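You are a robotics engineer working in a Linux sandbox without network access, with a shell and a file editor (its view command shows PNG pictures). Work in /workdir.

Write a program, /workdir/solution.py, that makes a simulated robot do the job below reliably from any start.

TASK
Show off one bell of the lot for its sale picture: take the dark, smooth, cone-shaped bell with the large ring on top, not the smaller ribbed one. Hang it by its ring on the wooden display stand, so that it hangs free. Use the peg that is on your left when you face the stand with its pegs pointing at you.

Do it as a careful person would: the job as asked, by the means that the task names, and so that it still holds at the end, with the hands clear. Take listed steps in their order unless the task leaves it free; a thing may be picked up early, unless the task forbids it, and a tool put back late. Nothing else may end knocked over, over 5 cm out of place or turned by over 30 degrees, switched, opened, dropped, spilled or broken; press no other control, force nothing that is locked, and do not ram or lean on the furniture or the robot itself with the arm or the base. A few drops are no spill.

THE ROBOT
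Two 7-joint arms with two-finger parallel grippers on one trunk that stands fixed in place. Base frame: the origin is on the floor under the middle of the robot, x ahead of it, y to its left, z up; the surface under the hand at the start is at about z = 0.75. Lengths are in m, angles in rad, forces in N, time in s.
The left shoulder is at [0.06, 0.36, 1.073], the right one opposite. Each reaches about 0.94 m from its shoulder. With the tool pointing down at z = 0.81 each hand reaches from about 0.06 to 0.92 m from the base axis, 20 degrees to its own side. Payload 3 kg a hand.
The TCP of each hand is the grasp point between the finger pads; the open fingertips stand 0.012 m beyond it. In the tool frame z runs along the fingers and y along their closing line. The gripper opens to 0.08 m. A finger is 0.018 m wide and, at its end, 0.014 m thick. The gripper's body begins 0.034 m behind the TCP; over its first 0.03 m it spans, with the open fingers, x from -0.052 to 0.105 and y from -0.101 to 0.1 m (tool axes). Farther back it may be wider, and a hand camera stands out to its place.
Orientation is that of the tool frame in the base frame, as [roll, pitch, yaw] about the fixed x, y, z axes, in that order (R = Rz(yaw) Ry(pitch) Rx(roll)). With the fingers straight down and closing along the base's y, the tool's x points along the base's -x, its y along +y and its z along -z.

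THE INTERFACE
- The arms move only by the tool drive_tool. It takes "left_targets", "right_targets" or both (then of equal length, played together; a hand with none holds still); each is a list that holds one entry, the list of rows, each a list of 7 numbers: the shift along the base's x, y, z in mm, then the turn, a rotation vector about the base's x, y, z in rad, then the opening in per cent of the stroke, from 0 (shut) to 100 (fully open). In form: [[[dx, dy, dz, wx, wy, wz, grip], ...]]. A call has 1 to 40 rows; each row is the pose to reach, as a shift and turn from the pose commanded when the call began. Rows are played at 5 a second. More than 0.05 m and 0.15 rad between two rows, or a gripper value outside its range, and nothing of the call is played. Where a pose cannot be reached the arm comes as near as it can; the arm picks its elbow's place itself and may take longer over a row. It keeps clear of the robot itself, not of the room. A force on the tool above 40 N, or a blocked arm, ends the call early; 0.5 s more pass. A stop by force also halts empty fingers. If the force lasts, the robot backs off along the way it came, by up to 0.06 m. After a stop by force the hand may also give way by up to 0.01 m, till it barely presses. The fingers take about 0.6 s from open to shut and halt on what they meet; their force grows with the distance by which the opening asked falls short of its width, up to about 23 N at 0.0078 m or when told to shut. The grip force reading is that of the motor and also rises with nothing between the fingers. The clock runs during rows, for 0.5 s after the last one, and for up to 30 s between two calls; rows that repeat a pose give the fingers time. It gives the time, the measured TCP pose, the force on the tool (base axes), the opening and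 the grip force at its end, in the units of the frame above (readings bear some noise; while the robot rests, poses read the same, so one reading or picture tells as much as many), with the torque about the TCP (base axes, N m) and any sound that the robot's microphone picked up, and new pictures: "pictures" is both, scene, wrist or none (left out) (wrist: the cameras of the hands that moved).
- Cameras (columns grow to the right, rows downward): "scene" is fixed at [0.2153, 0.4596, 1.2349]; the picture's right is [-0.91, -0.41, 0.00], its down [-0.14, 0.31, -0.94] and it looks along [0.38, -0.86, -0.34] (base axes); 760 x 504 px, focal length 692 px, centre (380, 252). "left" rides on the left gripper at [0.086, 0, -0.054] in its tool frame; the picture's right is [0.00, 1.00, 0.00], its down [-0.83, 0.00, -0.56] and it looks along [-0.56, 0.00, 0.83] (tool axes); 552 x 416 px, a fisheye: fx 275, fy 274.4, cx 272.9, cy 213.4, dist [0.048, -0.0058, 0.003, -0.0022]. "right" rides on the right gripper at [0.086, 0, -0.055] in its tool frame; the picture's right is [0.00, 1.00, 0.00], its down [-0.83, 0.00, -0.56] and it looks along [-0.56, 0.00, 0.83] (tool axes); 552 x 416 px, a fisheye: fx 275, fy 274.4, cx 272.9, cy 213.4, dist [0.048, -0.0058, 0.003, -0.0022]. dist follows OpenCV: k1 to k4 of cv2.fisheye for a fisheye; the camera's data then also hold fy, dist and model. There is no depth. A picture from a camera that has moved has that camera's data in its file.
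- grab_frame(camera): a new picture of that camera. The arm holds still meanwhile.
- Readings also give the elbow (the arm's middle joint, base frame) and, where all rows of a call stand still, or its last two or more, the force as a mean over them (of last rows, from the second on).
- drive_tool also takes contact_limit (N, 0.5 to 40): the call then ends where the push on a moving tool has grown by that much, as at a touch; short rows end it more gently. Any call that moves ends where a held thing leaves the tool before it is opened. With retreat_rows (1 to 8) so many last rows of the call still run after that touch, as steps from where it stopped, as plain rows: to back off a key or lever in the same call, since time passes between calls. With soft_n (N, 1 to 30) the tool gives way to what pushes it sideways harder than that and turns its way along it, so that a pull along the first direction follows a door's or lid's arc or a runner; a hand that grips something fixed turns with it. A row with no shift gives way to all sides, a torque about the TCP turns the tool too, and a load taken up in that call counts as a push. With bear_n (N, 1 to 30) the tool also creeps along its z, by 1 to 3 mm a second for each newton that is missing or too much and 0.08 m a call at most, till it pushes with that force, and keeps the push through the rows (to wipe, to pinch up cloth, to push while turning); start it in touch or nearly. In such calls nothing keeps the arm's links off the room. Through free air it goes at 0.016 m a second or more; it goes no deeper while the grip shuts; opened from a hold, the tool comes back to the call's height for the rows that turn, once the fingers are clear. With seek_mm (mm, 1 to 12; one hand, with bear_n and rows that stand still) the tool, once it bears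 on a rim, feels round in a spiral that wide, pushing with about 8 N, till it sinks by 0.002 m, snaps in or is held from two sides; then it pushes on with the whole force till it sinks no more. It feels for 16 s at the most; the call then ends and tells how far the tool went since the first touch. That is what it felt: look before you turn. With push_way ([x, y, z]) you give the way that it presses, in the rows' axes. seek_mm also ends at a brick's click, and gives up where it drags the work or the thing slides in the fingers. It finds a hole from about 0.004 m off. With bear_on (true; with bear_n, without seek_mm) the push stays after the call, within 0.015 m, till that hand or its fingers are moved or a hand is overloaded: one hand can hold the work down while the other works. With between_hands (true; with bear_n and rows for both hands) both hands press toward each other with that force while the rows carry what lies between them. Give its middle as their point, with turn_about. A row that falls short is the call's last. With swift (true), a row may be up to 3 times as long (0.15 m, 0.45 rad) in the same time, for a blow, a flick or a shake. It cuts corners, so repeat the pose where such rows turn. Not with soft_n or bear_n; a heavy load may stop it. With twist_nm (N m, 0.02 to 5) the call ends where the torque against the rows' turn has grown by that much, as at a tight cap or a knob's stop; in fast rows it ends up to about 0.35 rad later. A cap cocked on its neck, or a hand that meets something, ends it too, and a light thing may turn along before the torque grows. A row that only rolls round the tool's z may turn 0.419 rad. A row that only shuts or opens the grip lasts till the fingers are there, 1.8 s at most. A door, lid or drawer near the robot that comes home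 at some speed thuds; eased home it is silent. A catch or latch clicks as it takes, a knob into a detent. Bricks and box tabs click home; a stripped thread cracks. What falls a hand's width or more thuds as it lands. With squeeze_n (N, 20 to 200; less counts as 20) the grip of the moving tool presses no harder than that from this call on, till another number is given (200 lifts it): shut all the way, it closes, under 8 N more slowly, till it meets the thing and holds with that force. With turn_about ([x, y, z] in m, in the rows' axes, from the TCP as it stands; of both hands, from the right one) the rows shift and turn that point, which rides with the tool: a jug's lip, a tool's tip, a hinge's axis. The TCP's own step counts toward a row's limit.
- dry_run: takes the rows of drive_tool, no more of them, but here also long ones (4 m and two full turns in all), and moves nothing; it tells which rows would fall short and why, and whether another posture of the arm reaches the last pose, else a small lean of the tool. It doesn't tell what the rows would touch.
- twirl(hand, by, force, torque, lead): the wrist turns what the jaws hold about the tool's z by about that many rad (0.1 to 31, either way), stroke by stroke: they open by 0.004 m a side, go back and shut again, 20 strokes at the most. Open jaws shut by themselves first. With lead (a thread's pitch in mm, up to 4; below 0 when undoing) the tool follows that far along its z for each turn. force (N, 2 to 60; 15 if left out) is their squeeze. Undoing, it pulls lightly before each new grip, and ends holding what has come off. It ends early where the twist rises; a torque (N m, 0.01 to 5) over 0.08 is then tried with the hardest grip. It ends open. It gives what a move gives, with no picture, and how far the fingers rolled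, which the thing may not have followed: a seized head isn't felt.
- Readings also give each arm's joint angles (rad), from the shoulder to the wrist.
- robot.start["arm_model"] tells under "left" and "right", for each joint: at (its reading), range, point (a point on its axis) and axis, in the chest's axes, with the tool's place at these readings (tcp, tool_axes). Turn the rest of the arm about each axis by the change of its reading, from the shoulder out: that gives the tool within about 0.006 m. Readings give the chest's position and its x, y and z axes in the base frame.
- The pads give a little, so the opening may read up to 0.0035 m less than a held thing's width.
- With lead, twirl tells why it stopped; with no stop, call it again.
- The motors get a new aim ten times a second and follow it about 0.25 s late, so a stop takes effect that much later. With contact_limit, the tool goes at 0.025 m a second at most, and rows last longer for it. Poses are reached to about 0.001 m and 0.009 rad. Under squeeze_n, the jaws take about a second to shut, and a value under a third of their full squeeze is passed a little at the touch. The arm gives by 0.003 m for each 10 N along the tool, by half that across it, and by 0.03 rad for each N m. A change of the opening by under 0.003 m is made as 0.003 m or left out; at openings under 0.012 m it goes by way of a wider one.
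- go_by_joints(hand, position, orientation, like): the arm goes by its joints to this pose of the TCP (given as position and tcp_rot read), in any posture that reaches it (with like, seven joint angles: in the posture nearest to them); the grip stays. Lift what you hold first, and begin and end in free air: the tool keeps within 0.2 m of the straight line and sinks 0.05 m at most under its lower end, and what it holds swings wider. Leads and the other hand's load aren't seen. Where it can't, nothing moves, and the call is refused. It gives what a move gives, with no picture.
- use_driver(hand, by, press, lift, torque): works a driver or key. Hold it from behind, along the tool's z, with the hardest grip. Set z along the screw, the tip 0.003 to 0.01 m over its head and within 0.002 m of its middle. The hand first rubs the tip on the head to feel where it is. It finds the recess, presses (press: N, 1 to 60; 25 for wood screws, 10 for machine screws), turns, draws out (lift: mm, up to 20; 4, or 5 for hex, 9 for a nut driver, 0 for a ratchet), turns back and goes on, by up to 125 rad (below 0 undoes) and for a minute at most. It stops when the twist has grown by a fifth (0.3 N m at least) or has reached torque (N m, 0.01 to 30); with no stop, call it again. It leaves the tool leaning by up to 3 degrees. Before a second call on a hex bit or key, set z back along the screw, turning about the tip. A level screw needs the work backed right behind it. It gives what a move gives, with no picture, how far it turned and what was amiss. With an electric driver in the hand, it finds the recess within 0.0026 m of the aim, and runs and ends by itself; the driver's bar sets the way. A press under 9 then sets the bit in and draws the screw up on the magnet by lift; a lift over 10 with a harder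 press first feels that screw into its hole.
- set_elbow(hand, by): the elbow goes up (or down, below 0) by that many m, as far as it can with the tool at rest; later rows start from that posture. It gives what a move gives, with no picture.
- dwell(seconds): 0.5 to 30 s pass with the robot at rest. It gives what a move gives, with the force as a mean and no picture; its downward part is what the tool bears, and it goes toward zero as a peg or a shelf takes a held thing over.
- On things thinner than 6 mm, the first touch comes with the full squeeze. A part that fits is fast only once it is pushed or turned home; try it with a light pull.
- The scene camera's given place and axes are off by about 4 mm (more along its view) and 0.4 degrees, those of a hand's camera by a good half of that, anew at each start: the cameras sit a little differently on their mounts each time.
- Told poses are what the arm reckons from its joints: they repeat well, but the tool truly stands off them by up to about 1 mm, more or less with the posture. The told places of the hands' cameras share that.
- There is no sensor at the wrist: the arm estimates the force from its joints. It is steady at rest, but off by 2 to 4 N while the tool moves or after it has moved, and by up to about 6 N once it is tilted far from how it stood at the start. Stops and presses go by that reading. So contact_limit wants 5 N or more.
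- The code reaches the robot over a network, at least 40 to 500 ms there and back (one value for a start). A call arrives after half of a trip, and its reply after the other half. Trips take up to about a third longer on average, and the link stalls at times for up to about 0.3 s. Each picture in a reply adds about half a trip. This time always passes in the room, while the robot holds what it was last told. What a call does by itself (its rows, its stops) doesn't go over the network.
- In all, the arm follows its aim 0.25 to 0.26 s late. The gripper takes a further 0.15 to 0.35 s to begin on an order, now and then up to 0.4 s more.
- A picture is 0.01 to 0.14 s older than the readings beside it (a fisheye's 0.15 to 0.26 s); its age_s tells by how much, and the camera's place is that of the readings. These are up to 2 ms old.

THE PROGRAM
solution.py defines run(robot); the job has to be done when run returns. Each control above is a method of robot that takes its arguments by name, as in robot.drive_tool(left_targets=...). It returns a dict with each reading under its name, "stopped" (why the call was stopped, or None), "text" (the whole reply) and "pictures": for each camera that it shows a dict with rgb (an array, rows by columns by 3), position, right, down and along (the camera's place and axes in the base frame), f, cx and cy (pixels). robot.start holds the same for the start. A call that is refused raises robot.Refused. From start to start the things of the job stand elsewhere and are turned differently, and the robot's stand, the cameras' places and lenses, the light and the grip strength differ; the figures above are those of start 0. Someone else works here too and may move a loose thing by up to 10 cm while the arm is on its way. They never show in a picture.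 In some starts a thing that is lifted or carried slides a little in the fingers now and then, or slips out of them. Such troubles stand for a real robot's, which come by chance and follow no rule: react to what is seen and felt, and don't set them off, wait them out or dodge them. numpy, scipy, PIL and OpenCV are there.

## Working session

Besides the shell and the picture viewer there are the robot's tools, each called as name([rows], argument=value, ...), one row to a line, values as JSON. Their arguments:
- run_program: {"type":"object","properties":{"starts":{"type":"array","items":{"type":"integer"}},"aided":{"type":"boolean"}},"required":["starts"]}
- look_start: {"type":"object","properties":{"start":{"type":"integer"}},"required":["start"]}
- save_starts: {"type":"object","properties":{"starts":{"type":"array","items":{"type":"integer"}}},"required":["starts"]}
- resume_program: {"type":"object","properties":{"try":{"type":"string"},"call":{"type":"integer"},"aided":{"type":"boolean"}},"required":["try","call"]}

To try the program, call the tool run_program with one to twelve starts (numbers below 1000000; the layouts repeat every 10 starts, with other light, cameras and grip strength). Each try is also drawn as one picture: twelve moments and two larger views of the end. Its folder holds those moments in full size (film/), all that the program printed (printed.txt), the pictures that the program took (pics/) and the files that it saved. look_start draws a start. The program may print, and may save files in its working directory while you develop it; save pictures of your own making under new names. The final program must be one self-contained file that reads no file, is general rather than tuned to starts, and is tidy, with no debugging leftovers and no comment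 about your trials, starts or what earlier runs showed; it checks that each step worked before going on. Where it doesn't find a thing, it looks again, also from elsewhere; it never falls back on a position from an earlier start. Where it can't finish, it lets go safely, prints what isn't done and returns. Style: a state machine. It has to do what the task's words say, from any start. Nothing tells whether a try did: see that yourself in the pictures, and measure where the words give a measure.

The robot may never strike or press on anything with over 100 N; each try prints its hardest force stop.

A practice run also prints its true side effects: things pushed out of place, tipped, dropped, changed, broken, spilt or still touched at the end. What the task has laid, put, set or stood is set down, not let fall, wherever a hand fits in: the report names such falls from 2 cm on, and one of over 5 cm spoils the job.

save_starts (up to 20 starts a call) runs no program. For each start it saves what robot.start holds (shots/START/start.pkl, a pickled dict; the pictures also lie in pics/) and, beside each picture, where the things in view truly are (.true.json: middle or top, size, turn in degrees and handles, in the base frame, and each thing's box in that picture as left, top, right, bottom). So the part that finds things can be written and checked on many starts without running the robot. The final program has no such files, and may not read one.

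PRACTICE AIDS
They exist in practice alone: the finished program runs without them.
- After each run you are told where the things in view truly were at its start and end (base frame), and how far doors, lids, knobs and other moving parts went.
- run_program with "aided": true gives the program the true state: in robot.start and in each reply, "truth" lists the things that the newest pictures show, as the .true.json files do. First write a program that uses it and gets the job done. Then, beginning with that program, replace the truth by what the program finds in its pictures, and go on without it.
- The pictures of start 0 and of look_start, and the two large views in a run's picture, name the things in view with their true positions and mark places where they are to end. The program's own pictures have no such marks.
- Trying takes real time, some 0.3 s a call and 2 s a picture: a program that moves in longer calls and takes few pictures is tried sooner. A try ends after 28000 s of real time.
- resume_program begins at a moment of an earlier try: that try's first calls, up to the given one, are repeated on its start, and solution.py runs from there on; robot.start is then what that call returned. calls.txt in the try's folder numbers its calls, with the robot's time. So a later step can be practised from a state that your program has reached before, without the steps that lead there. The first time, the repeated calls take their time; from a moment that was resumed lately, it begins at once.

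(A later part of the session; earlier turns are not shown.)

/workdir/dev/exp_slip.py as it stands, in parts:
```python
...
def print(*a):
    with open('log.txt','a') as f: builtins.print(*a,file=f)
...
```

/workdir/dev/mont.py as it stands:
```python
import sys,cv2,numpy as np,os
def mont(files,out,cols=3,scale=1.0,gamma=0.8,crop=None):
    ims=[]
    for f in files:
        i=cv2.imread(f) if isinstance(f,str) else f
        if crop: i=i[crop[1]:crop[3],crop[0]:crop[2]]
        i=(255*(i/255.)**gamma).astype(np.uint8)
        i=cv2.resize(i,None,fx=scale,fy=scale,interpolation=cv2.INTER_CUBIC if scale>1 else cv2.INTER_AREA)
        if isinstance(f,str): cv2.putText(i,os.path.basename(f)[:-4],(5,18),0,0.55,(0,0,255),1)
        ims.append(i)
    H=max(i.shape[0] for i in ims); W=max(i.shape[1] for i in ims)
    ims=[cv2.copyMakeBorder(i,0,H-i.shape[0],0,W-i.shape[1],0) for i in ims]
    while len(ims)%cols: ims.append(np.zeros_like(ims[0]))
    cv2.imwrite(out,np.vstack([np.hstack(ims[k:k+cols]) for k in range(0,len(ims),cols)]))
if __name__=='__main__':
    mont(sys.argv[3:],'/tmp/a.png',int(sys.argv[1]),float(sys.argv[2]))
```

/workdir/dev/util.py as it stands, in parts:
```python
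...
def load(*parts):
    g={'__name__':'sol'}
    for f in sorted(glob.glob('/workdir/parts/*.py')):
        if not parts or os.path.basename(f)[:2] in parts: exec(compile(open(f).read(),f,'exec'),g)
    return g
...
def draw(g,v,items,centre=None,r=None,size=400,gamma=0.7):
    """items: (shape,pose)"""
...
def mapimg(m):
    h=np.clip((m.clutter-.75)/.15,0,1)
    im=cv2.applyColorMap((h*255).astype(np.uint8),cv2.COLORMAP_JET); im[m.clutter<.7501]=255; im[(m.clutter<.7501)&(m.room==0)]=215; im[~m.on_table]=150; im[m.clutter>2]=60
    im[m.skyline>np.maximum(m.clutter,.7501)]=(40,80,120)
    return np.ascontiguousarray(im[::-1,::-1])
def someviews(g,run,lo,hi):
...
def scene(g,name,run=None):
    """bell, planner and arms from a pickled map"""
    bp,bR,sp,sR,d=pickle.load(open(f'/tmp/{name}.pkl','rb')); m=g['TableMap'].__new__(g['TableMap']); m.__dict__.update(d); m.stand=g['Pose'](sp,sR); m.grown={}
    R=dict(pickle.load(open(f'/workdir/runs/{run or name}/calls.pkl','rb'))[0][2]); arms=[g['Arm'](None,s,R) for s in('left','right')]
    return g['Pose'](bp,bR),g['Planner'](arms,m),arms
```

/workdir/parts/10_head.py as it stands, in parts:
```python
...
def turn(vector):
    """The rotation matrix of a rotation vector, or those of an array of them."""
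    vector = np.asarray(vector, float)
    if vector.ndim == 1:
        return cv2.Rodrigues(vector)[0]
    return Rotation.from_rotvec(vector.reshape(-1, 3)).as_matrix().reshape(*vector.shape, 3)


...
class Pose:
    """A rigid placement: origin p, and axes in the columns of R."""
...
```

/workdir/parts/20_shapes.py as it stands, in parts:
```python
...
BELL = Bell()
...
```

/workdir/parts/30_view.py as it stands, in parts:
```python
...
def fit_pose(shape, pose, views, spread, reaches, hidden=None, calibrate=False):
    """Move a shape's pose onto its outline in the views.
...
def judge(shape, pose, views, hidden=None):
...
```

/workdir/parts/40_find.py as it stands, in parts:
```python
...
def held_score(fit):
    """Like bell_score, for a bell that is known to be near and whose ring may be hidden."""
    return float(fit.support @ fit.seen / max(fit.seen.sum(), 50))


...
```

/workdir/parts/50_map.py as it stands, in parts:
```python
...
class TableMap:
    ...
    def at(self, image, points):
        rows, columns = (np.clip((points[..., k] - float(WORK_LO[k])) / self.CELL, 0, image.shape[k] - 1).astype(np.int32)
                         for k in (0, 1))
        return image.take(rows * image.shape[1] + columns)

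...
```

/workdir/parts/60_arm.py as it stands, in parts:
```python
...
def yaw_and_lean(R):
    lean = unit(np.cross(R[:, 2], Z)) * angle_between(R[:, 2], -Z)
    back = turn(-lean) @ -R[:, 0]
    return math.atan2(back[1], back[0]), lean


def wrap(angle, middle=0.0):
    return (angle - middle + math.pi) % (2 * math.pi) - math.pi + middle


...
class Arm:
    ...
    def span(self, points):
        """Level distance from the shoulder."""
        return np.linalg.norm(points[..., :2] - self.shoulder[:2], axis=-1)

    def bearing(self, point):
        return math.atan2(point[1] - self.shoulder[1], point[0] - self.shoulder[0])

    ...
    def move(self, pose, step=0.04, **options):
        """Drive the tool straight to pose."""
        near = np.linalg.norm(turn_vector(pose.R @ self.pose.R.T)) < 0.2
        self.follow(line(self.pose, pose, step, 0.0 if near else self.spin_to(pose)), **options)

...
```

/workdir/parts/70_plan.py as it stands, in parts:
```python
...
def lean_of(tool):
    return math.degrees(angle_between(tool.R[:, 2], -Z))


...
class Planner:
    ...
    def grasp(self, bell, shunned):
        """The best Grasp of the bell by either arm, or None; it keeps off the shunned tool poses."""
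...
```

View /workdir/runs/020_start7/film.png

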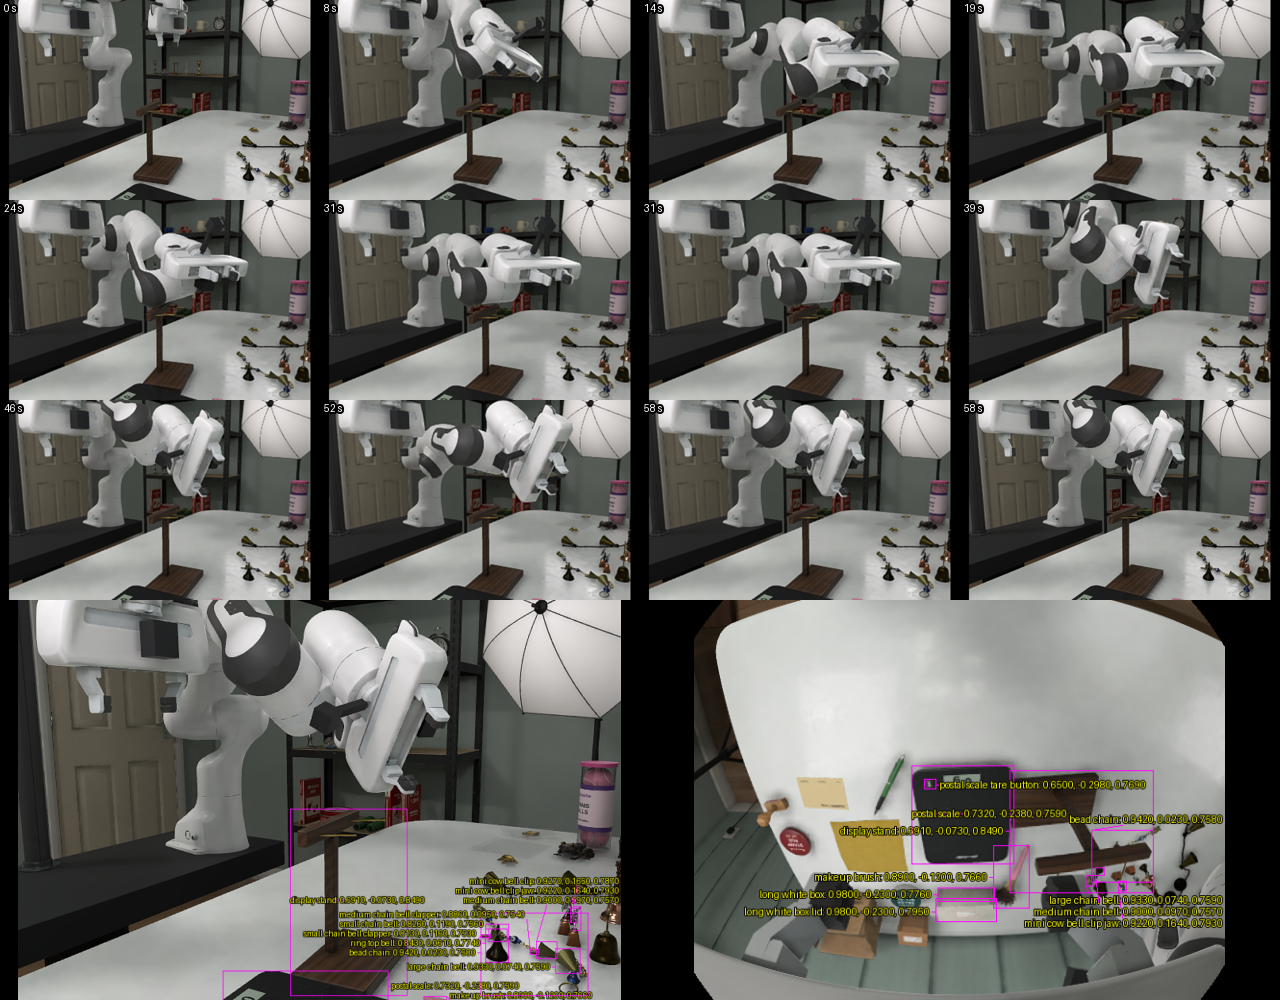

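```bash
cd /workdir && sed -n 60,145p parts/20_shapes.py; sed -n 60,172p parts/30_view.py
```

```text
            normals = side * np.cos(half) * out + np.sin(half) * X
            patches.append((part, self.RING_MIDDLE + self.RING_RADIUS * out + self.WIRE_RADIUS * normals, normals))
        super().__init__(patches, 0.0016)

    def distance(self, points):
        """Approximate signed distance to the bell."""
        x, y, z = np.moveaxis(points, -1, 0)
        side = 0.9 * (np.hypot(x, y) - np.interp(z, self.HEIGHTS, self.RADII))
        cone = np.maximum(side, np.maximum(-z, z - self.HEIGHTS[-1]))
        ring = np.hypot(np.hypot(y, z - self.RING_MIDDLE[2]) - self.RING_RADIUS, x) - self.WIRE_RADIUS
        return np.minimum(cone, ring)

    def blocks(self, eye, targets):
        """Which lines of sight from eye through the targets meet the bell."""
        rays = unit(targets - eye)
        steps = (rays @ (0.02 * Z - eye))[:, None] + np.arange(-0.027, 0.0271, 0.0018)
        return (self.distance(eye + steps[..., None] * rays[:, None]) < 0).any(1)

    def placements(self, spot, tilt, headings, rolls):
        """Poses with the body over spot and the lowest point at its height, for so many headings and rolls."""
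        for heading, roll in itertools.product(range(headings), range(rolls)):
            R = turn(2 * math.pi * heading / headings * Z) @ turn(tilt * Y) @ turn(math.pi * roll / rolls * Z)
            yield Pose(spot - R @ self.BODY_MIDDLE * [1, 1, 0] - (self.points @ R[2]).min() * Z, R)


class Stand(Shape):
    """Origin under the middle of the base, x along the bar; the pegs point along -y."""

    BASE, POST, BAR = range(3)
    BOXES = np.array([[[-0.080, -0.050, 0.000], [0.080, 0.050, 0.017]],
                      [[-0.008, 0.023, 0.017], [0.008, 0.037, 0.178]],
                      [[-0.080, 0.023, 0.178], [0.080, 0.037, 0.198]]])
    BEVEL = 0.0028
    # Who faces the pegs looks along +y, and so has -x on the left.
    PEG_ROOT = np.array([-0.050, 0.0230, 0.1872])
    PEG_TIP = np.array([-0.050, -0.0263, 0.1922])
    PEG_RADIUS = 0.0011
    PEG_BOXES = np.array([[[x - 0.002, -0.027, 0.185], [x + 0.002, 0.023, 0.194]] for x in (-0.05, 0.05)])
    SOLIDS = np.vstack([BOXES, PEG_BOXES])

    def __init__(self):
        patches = []
        arc = np.linspace(0, math.pi / 2, 5)[:, None, None]
        for part, (low, high) in enumerate(self.BOXES):
            middle, half = (low + high) / 2, (high - low) / 2 - self.BEVEL
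            for k, si, sj in itertools.product(range(3), (-1, 1), (-1, 1)):
                along, a, b = np.roll(np.eye(3), -k, axis=0)
                steps = np.linspace(-1, 1, int(half[k] / 0.002) + 2)[:, None] * half[k] * along
                normals = np.cos(arc) * si * a + np.sin(arc) * sj * b
                patches.append((part, middle + half * (si * a + sj * b) + steps + self.BEVEL * normals, normals))
        super().__init__(patches, 0.004)

    def blocks(self, eye, targets):
        """Which lines of sight from eye through the targets meet the stand."""
        return rays_hit_boxes(eye, targets - eye, self.BOXES + [[0.001], [-0.001]])

    def peg_point(self, depth):
        """The point of the left peg's axis at that depth from its tip toward the bar."""
        return self.PEG_TIP + np.multiply.outer(depth, unit(self.PEG_ROOT - self.PEG_TIP))


BELL = Bell()
STAND = Stand()


def finger_boxes(width):
    """Both fingers as boxes in the tool frame."""
    boxes = []
    for half_x, inner, outer, low, high in ((0.009, 0.0, 0.015, -0.008, 0.012),
                                            (0.010, 0.006, 0.021, -0.020, -0.008),
                                            (0.011, 0.002, 0.027, -0.034, -0.020)):
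        for side in (-1, 1):
            y = sorted([side * (width / 2 + inner), side * (width / 2 + outer)])
            boxes.append([[-half_x, y[0], low], [half_x, y[1], high]])
    return np.array(boxes)


PALM_BOXES = np.array([[[-0.018, -0.101, -0.056], [0.018, 0.101, -0.034]],
                       [[-0.027, -0.103, -0.102], [0.027, 0.103, -0.056]]])
FITTING_BOXES = np.array([[[-0.052, -0.017, -0.092], [-0.027, 0.017, -0.049]],     # box on the back
                          [[0.027, -0.007, -0.092], [0.072, 0.007, -0.064]],       # camera strut
                          [[0.072, -0.014, -0.082], [0.109, 0.014, -0.044]],       # camera
                          [[-0.045, -0.045, -0.160], [0.045, 0.045, -0.102]],      # flange
                          [[0.000, -0.030, -0.140], [0.065, 0.030, -0.102]]])


            return mask > 0
        u, v = np.meshgrid(np.arange(columns), np.arange(rows))
        mask[np.hypot((u - self.middle[0]) / self.focal[0], (v - self.middle[1]) / self.focal[1]) > 1.08] = 0
        room = mask.copy()
        for box in finger_boxes(self.width):
            corners = np.array(list(itertools.product(*box.T)))
            cv2.fillConvexPoly(mask, cv2.convexHull(self.project(self.tool.apply(corners)).astype(np.int32)), 0)
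        brim = np.array([[-0.017, y, -0.034] for y in np.linspace(-0.11, 0.11, 23)])
        brim = self.project(self.tool.apply(brim))
        below = [[brim[-1, 0], 2 * rows], [brim[0, 0], 2 * rows]]
        cv2.fillPoly(mask, [np.vstack([brim, below]).astype(np.int32)], 0)
        return (cv2.erode(mask, np.ones((7, 7), np.uint8)) & room) > 0

    def bare_depth(self):
        """How many pixels each pixel lies within the bare white table; highlights don't count."""
        rgb = cv2.blur(self.rgb, (3, 3))
        grey = cv2.GaussianBlur(self.grey, (0, 0), 0.6)
        white = (grey > 0.62) & (np.ptp(rgb, axis=-1) < 0.075 * rgb.mean(-1))
        white &= grey > 0.88 * cv2.morphologyEx(grey, cv2.MORPH_CLOSE, disc(3))
        return cv2.distanceTransform(cv2.morphologyEx(np.uint8(white), cv2.MORPH_OPEN, disc(2)), cv2.DIST_L2, 3)

    def table_white(self, rgb):
        """The colour of the white table in this picture."""
        pixels = rgb[::3, ::3][self.usable[::3, ::3]]
        light = pixels.min(1)
        low, high = np.percentile(light, [60, 90])
        return np.maximum(np.median(pixels[(light >= low) & (light <= high)], axis=0), 20)


def disc(radius):
    return np.uint8(np.hypot(*np.mgrid[-radius:radius + 1, -radius:radius + 1]) <= radius + 0.3)


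def ramp(value, zero, one):
    return np.clip((value - zero) / (one - zero), 0, 1)


# ----------------------------------------------------------- outline fitting

Edges = namedtuple("Edges", "points normals scale offset strength parts")
Fit = namedtuple("Fit", "pose support seen")


def find_edges(view, shape, pose, reach, hidden=None):
    """Seek the step from dark to lighter across the shape's outline, within reach pixels."""
    eye = view.camera.p
    pixel = np.linalg.norm(pose.p - eye) / view.focal[0]
    points, normals, parts = shape.outline(pose.local(eye), max(0.0008, 1.2 * pixel))
    points, normals = pose.apply(points), normals @ pose.R.T
    keep = view.lookup(view.usable, view.project(points))
    if hidden is not None:
        keep &= ~hidden(view, points)
    points, normals, parts = points[keep], normals[keep], parts[keep]
    scale = view.focal[0] / np.linalg.norm(points - eye, axis=1)
    start = view.project(points)
    across = view.project(points + normals / scale[:, None]) - start
    steps = np.arange(-reach - 1.5, reach + 1.6, 0.5)
    line = view.sample(view.grey, start[:, None] + steps[:, None] * across[:, None], 0.5)
    rise, inside, steps = line[:, 4:] - line[:, :-4], line[:, :-4], steps[2:-2]
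    contrast = rise / (inside + 0.15)
    peak = (rise[:, 1:-1] >= rise[:, 2:]) & (rise[:, 1:-1] > rise[:, :-2])
    merit = peak * np.minimum(contrast[:, 1:-1], 1.0) * np.exp(-0.5 * (steps[1:-1] / reach) ** 2)
    rows, best = np.arange(len(points)), merit.argmax(1) + 1
    before, top, after = rise[rows, best - 1], rise[rows, best], rise[rows, best + 1]
    offset = steps[best] + 0.25 * np.clip((after - before) / (2 * top - before - after + 1e-6), -1, 1)
    strength = ramp(contrast[rows, best], 0.08, 0.30) * (merit.max(1, initial=0) > 0)
    return Edges(points, normals, scale, offset, strength, parts)


def fit_pose(shape, pose, views, spread, reaches, hidden=None, calibrate=False):
    """Move a shape's pose onto its outline in the views.

    spread holds how far the pose is trusted: three shifts and three turns
    along the base's axes. With calibrate, the views' shared camera mount is
    corrected too. The result tells, for each part of the shape, the share of
    the visible outline that lies on an edge and the number of points seen.
    """
    start, mount, swell = pose, views[0].mount, 0.0
    mount_spread = np.array([0.003] * 3 + [0.005] * 3) if calibrate else np.full(6, 1e-9)
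    trust = 1 / np.r_[spread, mount_spread, 0.2] ** 2
    for reach in reaches:
        rows, offsets, weights = [], [], []
        for view in views:
            e, camera = find_edges(view, shape, pose, reach, hidden), view.camera
            rows.append(np.c_[e.normals, np.cross(e.points - pose.p, e.normals), -e.normals @ camera.R,
                              -np.cross(e.points - camera.p, e.normals) @ camera.R, 1 / e.scale]
                        * e.scale[:, None])
            offsets.append(e.offset - swell)
            weights.append(e.strength)
        rows, offsets, weights = np.vstack(rows), np.concatenate(offsets), np.concatenate(weights)
        drift = np.r_[pose.p - start.p, turn_vector(pose.R @ start.R.T), mount * calibrate, swell]
        step = np.zeros(13)
        for softness in (max(0.6, reach / 2), max(0.5, reach / 4), max(0.4, reach / 5)):
            w = weights / (1 + ((offsets - rows @ step) / softness) ** 2) / (2 * softness) ** 2
            step = np.linalg.solve(rows.T @ (rows * w[:, None]) + np.diag(trust),
                                   rows.T @ (w * offsets) - trust * drift)
        pose = Pose(pose.p + step[:3], turn(step[3:6]) @ pose.R)
        swell += step[12]
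        if calibrate:
            mount += step[6:12]
    return judge(shape, pose, views, hidden)


def judge(shape, pose, views, hidden=None):
    on_edge, seen = np.zeros(3), np.zeros(3)
    for view in views:
        e = find_edges(view, shape, pose, 2.5, hidden)
        allowed = np.maximum(1.0, 0.0007 * e.scale)
        on_edge += np.bincount(e.parts, e.strength * ramp(np.abs(e.offset) / allowed, 1.5, 0.8), 3)
        seen += np.bincount(e.parts, minlength=3)
    return Fit(pose, on_edge / np.maximum(seen, 1), seen)
```

```bash
cd /workdir && sed -n 1,58p parts/20_shapes.py | grep -n -A14 'class Bell'; cat > dev/mkmap.py <<'E'
"""mkmap.py RUN lo hi name: pickle the map of those calls, without the true bell"""
import sys; sys.path.insert(0,'/workdir/dev')
from util import *
g=load(); run,lo,hi,name=sys.argv[1],int(sys.argv[2]),int(sys.argv[3]),sys.argv[4]
arms,V,T,stand=someviews(g,run,lo,hi); t=T['ring top bell']
bell=g['Pose']([*t['centre'][:2],0.75],g['turn'](np.radians(t['yaw'])*g['Z']))
m=g['TableMap'](V[-30:],stand,bell); d=dict(m.__dict__); d.pop('stand'); d.pop('grown')
pickle.dump((bell.p,bell.R,stand.p,stand.R,d),open(f'/tmp/{name}.pkl','wb'))
im=mapimg(m); cv2.imwrite(f'/tmp/{name}.png',im); print(name,len(V),bell.p,t['yaw'])
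E
python dev/mkmap.py 019_start21 1 69 L1 & python dev/mkmap.py 019_start17 1 68 L7; wait; python dev/mkmap.py 019_start24 1 80 L4 & python dev/mkmap.py 019_start23 1 105 L3; wait; python dev/mkmap.py 019_start25 1 48 L5; grep -n 'inspect spot\|grasp ' runs/019_start21/log.txt | head -3
python - <<'E'
import cv2,numpy as np
ims=[cv2.resize(cv2.imread(f'/tmp/L{k}.png')[20:230,110:340],None,fx=1.6,fy=1.6,interpolation=0) for k in (1,3,4,5,7)]
cv2.imwrite('/tmp/a.png',np.vstack([np.hstack(ims[:3]),np.hstack(ims[3:]+[ims[0]*0])]))
E
```

```text
35:class Bell(Shape):
36-    """Origin in the middle of the mouth, z toward the ring, x through the ring's hole."""
37-
38-    CONE, RING, HOLE = range(3)
39-    HEIGHTS = np.array([0, 0.5, 1.5, 3, 6, 9, 12, 16, 20, 25, 29, 33]) / 1000
40-    RADII = np.array([13.6, 14.2, 14.5, 14.4, 13.2, 11.2, 9.2, 7.0, 5.3, 3.7, 2.6, 1.6]) / 1000
41-    RING_MIDDLE = np.array([0, 0, 0.0396])
42-    RING_RADIUS = 0.0060
43-    WIRE_RADIUS = 0.0013
44-    RIM_MIDDLE = np.array([0, 0, 0.002])
45-    BODY_MIDDLE = np.array([0, 0, 0.009])
46-    LYING_TILT = math.radians(107)
47-
48-    def __init__(self):
49-        profile = PchipInterpolator(self.HEIGHTS, self.RADII)
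L7 21 [0.869 0.    0.75 ] 98.0
L1 22 [0.943 0.081 0.75 ] 85.0
L4 24 [0.815 0.117 0.75 ] -88.0
L3 31 [0.866 0.091 0.75 ] 69.0
L5 15 [ 0.867 -0.264  0.75 ] -130.0
3:[35] inspect spot [0.903 0.158] -> [903.  158.  749.5] tilt 1 (0.6s)
5:[35] grasp left RING_EDGES HANG cost 1.70 pick 1.45 pitch -24 roll -0 yaw -179 in [-0.    0.    0.07] (0.9s)
9:[56] inspect spot [0.945 0.081] -> [943.9  80.9 749.4] tilt 1 (0.6s)
```

View /tmp/a.png

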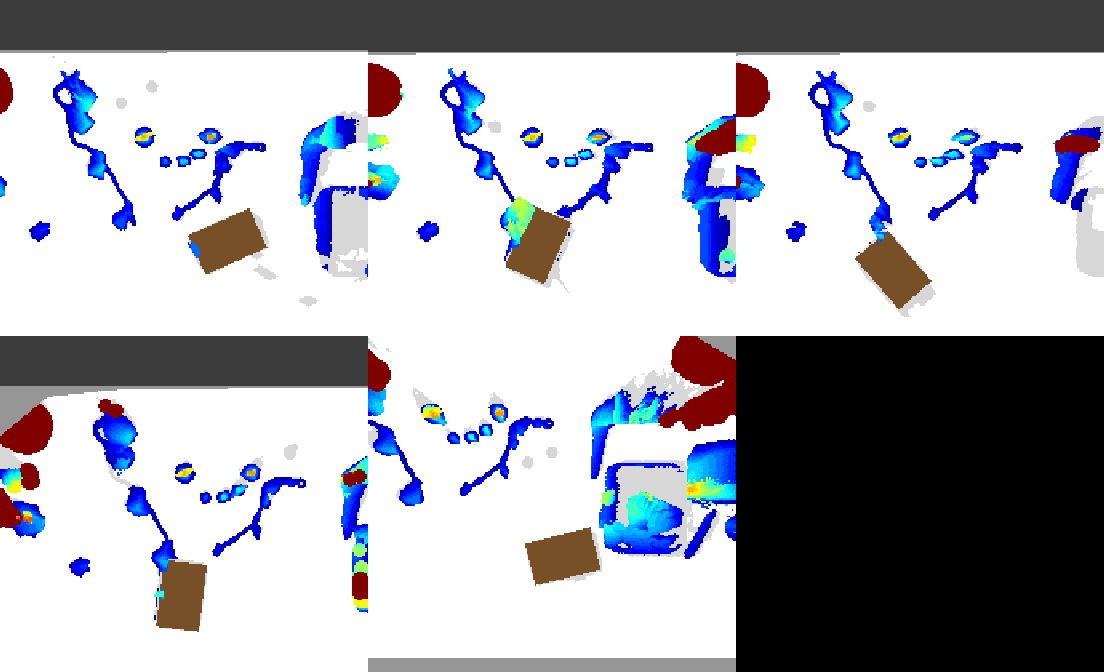

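```bash
cd /workdir && cat > dev/mc.py <<'E'
"""mc.py layouts... : grasp coverage for displaced bells"""
import sys,time; sys.path.insert(0,'/workdir/dev')
from util import *
g=load(); globals().update({k:v for k,v in g.items() if not k.startswith('__')})
HOME={1:((0.902,0.158),83,'019_start21'),3:((0.843,0.142),69,'019_start23'),4:((0.895,0.129),-90,'019_start24'),5:((0.867,-0.264),-130,'019_start25'),7:((0.843,0.061),98,'019_start17')}
N=int(os.environ.get('N',30)); only=os.environ.get('ONLY')
for L in map(int,sys.argv[1:]):
    home,yaw,run=HOME[L]; _,P,arms=scene(g,f'L{L}',run); rng=np.random.default_rng(L); k=0; free=ndimage.distance_transform_edt(P.table.skyline<0.7501)*0.004
    while k<N:
        d,a=rng.uniform(.05,.1),rng.uniform(0,2*np.pi); y=yaw+rng.uniform(-8,8); p=np.array([home[0]+d*np.cos(a),home[1]+d*np.sin(a),.75])
        if P.table.at(free,p)<0.018: continue
        k+=1; span=min(a.span(p) for a in arms)
        if only and f'{L}.{k}' not in only.split(): continue
        t=time.time(); G=P.grasp(Pose(p,turn(np.radians(y)*Z)),[])
        s='None' if G is None else '%s %s cost %.1f lean %.0f yaw %.0f roll %.0f'%(G.grip.name,G.goal.name,G.cost,lean_of(G.move.tool),np.degrees(wrap(yaw_and_lean(G.move.tool.R)[0]-G.arm.bearing(p))),np.degrees(np.arcsin(G.move.tool.R[2,1])))
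        print(f'{L}.{k} {p[0]:.3f} {p[1]:.3f} span {span:.3f} {s} ({time.time()-t:.0f}s)',flush=True)
E
export OMP_NUM_THREADS=1; (python dev/mc.py 1 3 5 > /tmp/mc1.txt & python dev/mc.py 4 7 > /tmp/mc2.txt; wait); cat /tmp/mc1.txt /tmp/mc2.txt > /tmp/mc0.txt; wc -l /tmp/mc0.txt; grep None /tmp/mc0.txt | sort -k5 | awk '{printf "%s %s %s %s %s | ", $1,$2,$3,$5,$7}'; echo; grep -v None /tmp/mc0.txt | sort -k5 | tail -6
```

```text
150 /tmp/mc0.txt
4.30 0.861 0.039 0.863 (0s) | 1.7 0.887 0.061 0.879 (1s) | 3.12 0.896 0.060 0.888 (1s) | 1.21 0.909 0.096 0.889 (0s) | 3.5 0.907 0.081 0.891 (1s) | 1.4 0.918 0.093 0.898 (0s) | 4.29 0.910 0.062 0.900 (0s) | 7.8 0.886 -0.001 0.901 (2s) | 1.5 0.950 0.212 0.902 (0s) | 1.12 0.926 0.106 0.903 (0s) | 4.4 0.912 0.060 0.904 (0s) | 7.10 0.911 0.052 0.905 (1s) | 7.28 0.907 0.039 0.905 (1s) | 7.9 0.895 0.006 0.907 (1s) | 1.30 0.917 0.061 0.908 (0s) | 5.18 0.964 -0.269 0.908 (0s) | 1.13 0.954 0.187 0.910 (0s) | 1.25 0.961 0.219 0.911 (0s) | 1.8 0.959 0.208 0.911 (0s) | 7.29 0.904 0.015 0.911 (1s) | 4.11 0.940 0.102 0.917 (0s) | 7.1 0.908 0.012 0.917 (1s) | 4.24 0.939 0.095 0.918 (0s) | 4.19 0.961 0.173 0.920 (0s) | 4.26 0.945 0.109 0.920 (0s) | 1.27 0.944 0.091 0.924 (0s) | 4.14 0.963 0.162 0.924 (0s) | 1.15 0.966 0.161 0.927 (0s) | 1.16 0.946 0.084 0.928 (0s) | 4.17 0.970 0.160 0.931 (0s) | 4.12 0.961 0.117 0.933 (0s) | 4.20 0.954 0.090 0.934 (0s) | 4.28 0.958 0.099 0.935 (0s) | 4.5 0.962 0.116 0.935 (0s) | 4.25 0.977 0.163 0.938 (0s) | 4.3 0.958 0.084 0.939 (0s) | 1.1 0.974 0.135 0.941 (0s) | 1.22 0.987 0.193 0.941 (0s) | 4.13 0.967 0.109 0.941 (0s) | 1.14 0.968 0.093 0.947 (0s) | 1.20 0.971 0.098 0.947 (0s) | 4.27 0.986 0.122 0.956 (0s) | 
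3.14 0.914 0.112 span 0.889 RING_EDGES HANG cost 3.6 lean 33 yaw -105 roll 30 (1s)
3.7 0.912 0.105 span 0.889 RING_EDGES HANG cost 3.7 lean 33 yaw -103 roll 30 (1s)
7.19 0.898 0.049 span 0.894 RING_EDGES HANG cost 3.5 lean 45 yaw 111 roll -30 (2s)
5.6 0.945 -0.233 span 0.894 RING_EDGES HANG cost 3.6 lean 49 yaw -128 roll 22 (2s)
5.10 0.952 -0.263 span 0.897 RING_EDGES HANG cost 2.5 lean 41 yaw 52 roll -30 (1s)
3.30 0.938 0.155 span 0.901 RING_FACES STAND cost 7.7 lean 46 yaw 170 roll -12 (0s)
```

```bash
cd /workdir && cat > /tmp/b3.py <<'E'
import sys; sys.path.insert(0,'/workdir/dev')
from util import *
np.set_printoptions(precision=2,suppress=True,linewidth=200)
g=load(); globals().update({k:v for k,v in g.items() if not k.startswith('__')})
ims=[]
for spec in sys.argv[1:]:
    run,k=spec.split(':'); k=int(k)
    arms,V,T,stand=someviews(g,run,k-2,k); t=T['ring top bell']
    bell=Pose([*t['centre'][:2],0.75],turn(np.radians(t['yaw'])*Z))
    for v in V[-2:]:
        f=fit_pose(BELL,bell,[v],[0.003]*3+[0.15]*3,(9,6,4,3,2)); j=judge(BELL,bell,[v])
        print(spec,v.call,'w',v.width,'true: seen',j.seen,j.support,'fit',f.seen,f.support,round(held_score(f),2))
        ims.append(draw(g,v,[(BELL,bell)],size=300,r=60))
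mont(ims,'/tmp/a.png',4,1,1)
E
python /tmp/b3.py 019_start33:51 019_start17:81 018_start14:51 019_start23:114
```

```text
019_start33:51 49 w 0.036 true: seen [51.  8.  4.] [0.79 0.   0.  ] fit [50.  5.  0.] [0.84 0.72 0.  ] 0.83
019_start33:51 51 w 0.0139 true: seen [20.  8.  4.] [0.74 0.   0.  ] fit [20.  8.  5.] [0.8 0.  0. ] 0.32
019_start17:81 79 w 0.026 true: seen [37.  9.  2.] [0.16 0.   0.  ] fit [30.  8.  3.] [0.93 0.05 0.  ] 0.57
019_start17:81 81 w 0.005 true: seen [11.  0.  0.] [0.26 0.   0.  ] fit [13.  0.  0.] [1. 0. 0.] 0.26
018_start14:51 49 w 0.0364 true: seen [71. 23.  6.] [0.81 0.17 0.38] fit [69. 18. 11.] [0.92 0.22 0.12] 0.7
018_start14:51 51 w 0.0138 true: seen [49. 23.  6.] [0.65 0.18 0.29] fit [44. 23.  3.] [0.87 0.16 0.19] 0.61
019_start23:114 112 w 0.0257 true: seen [42. 17. 12.] [0.19 0.24 0.09] fit [42. 14. 10.] [0.93 0.32 0.2 ] 0.69
019_start23:114 114 w 0.004 true: seen [28.  0.  1.] [0.22 0.   1.  ] fit [25.  2.  0.] [0.99 0.95 0.  ] 0.53
```

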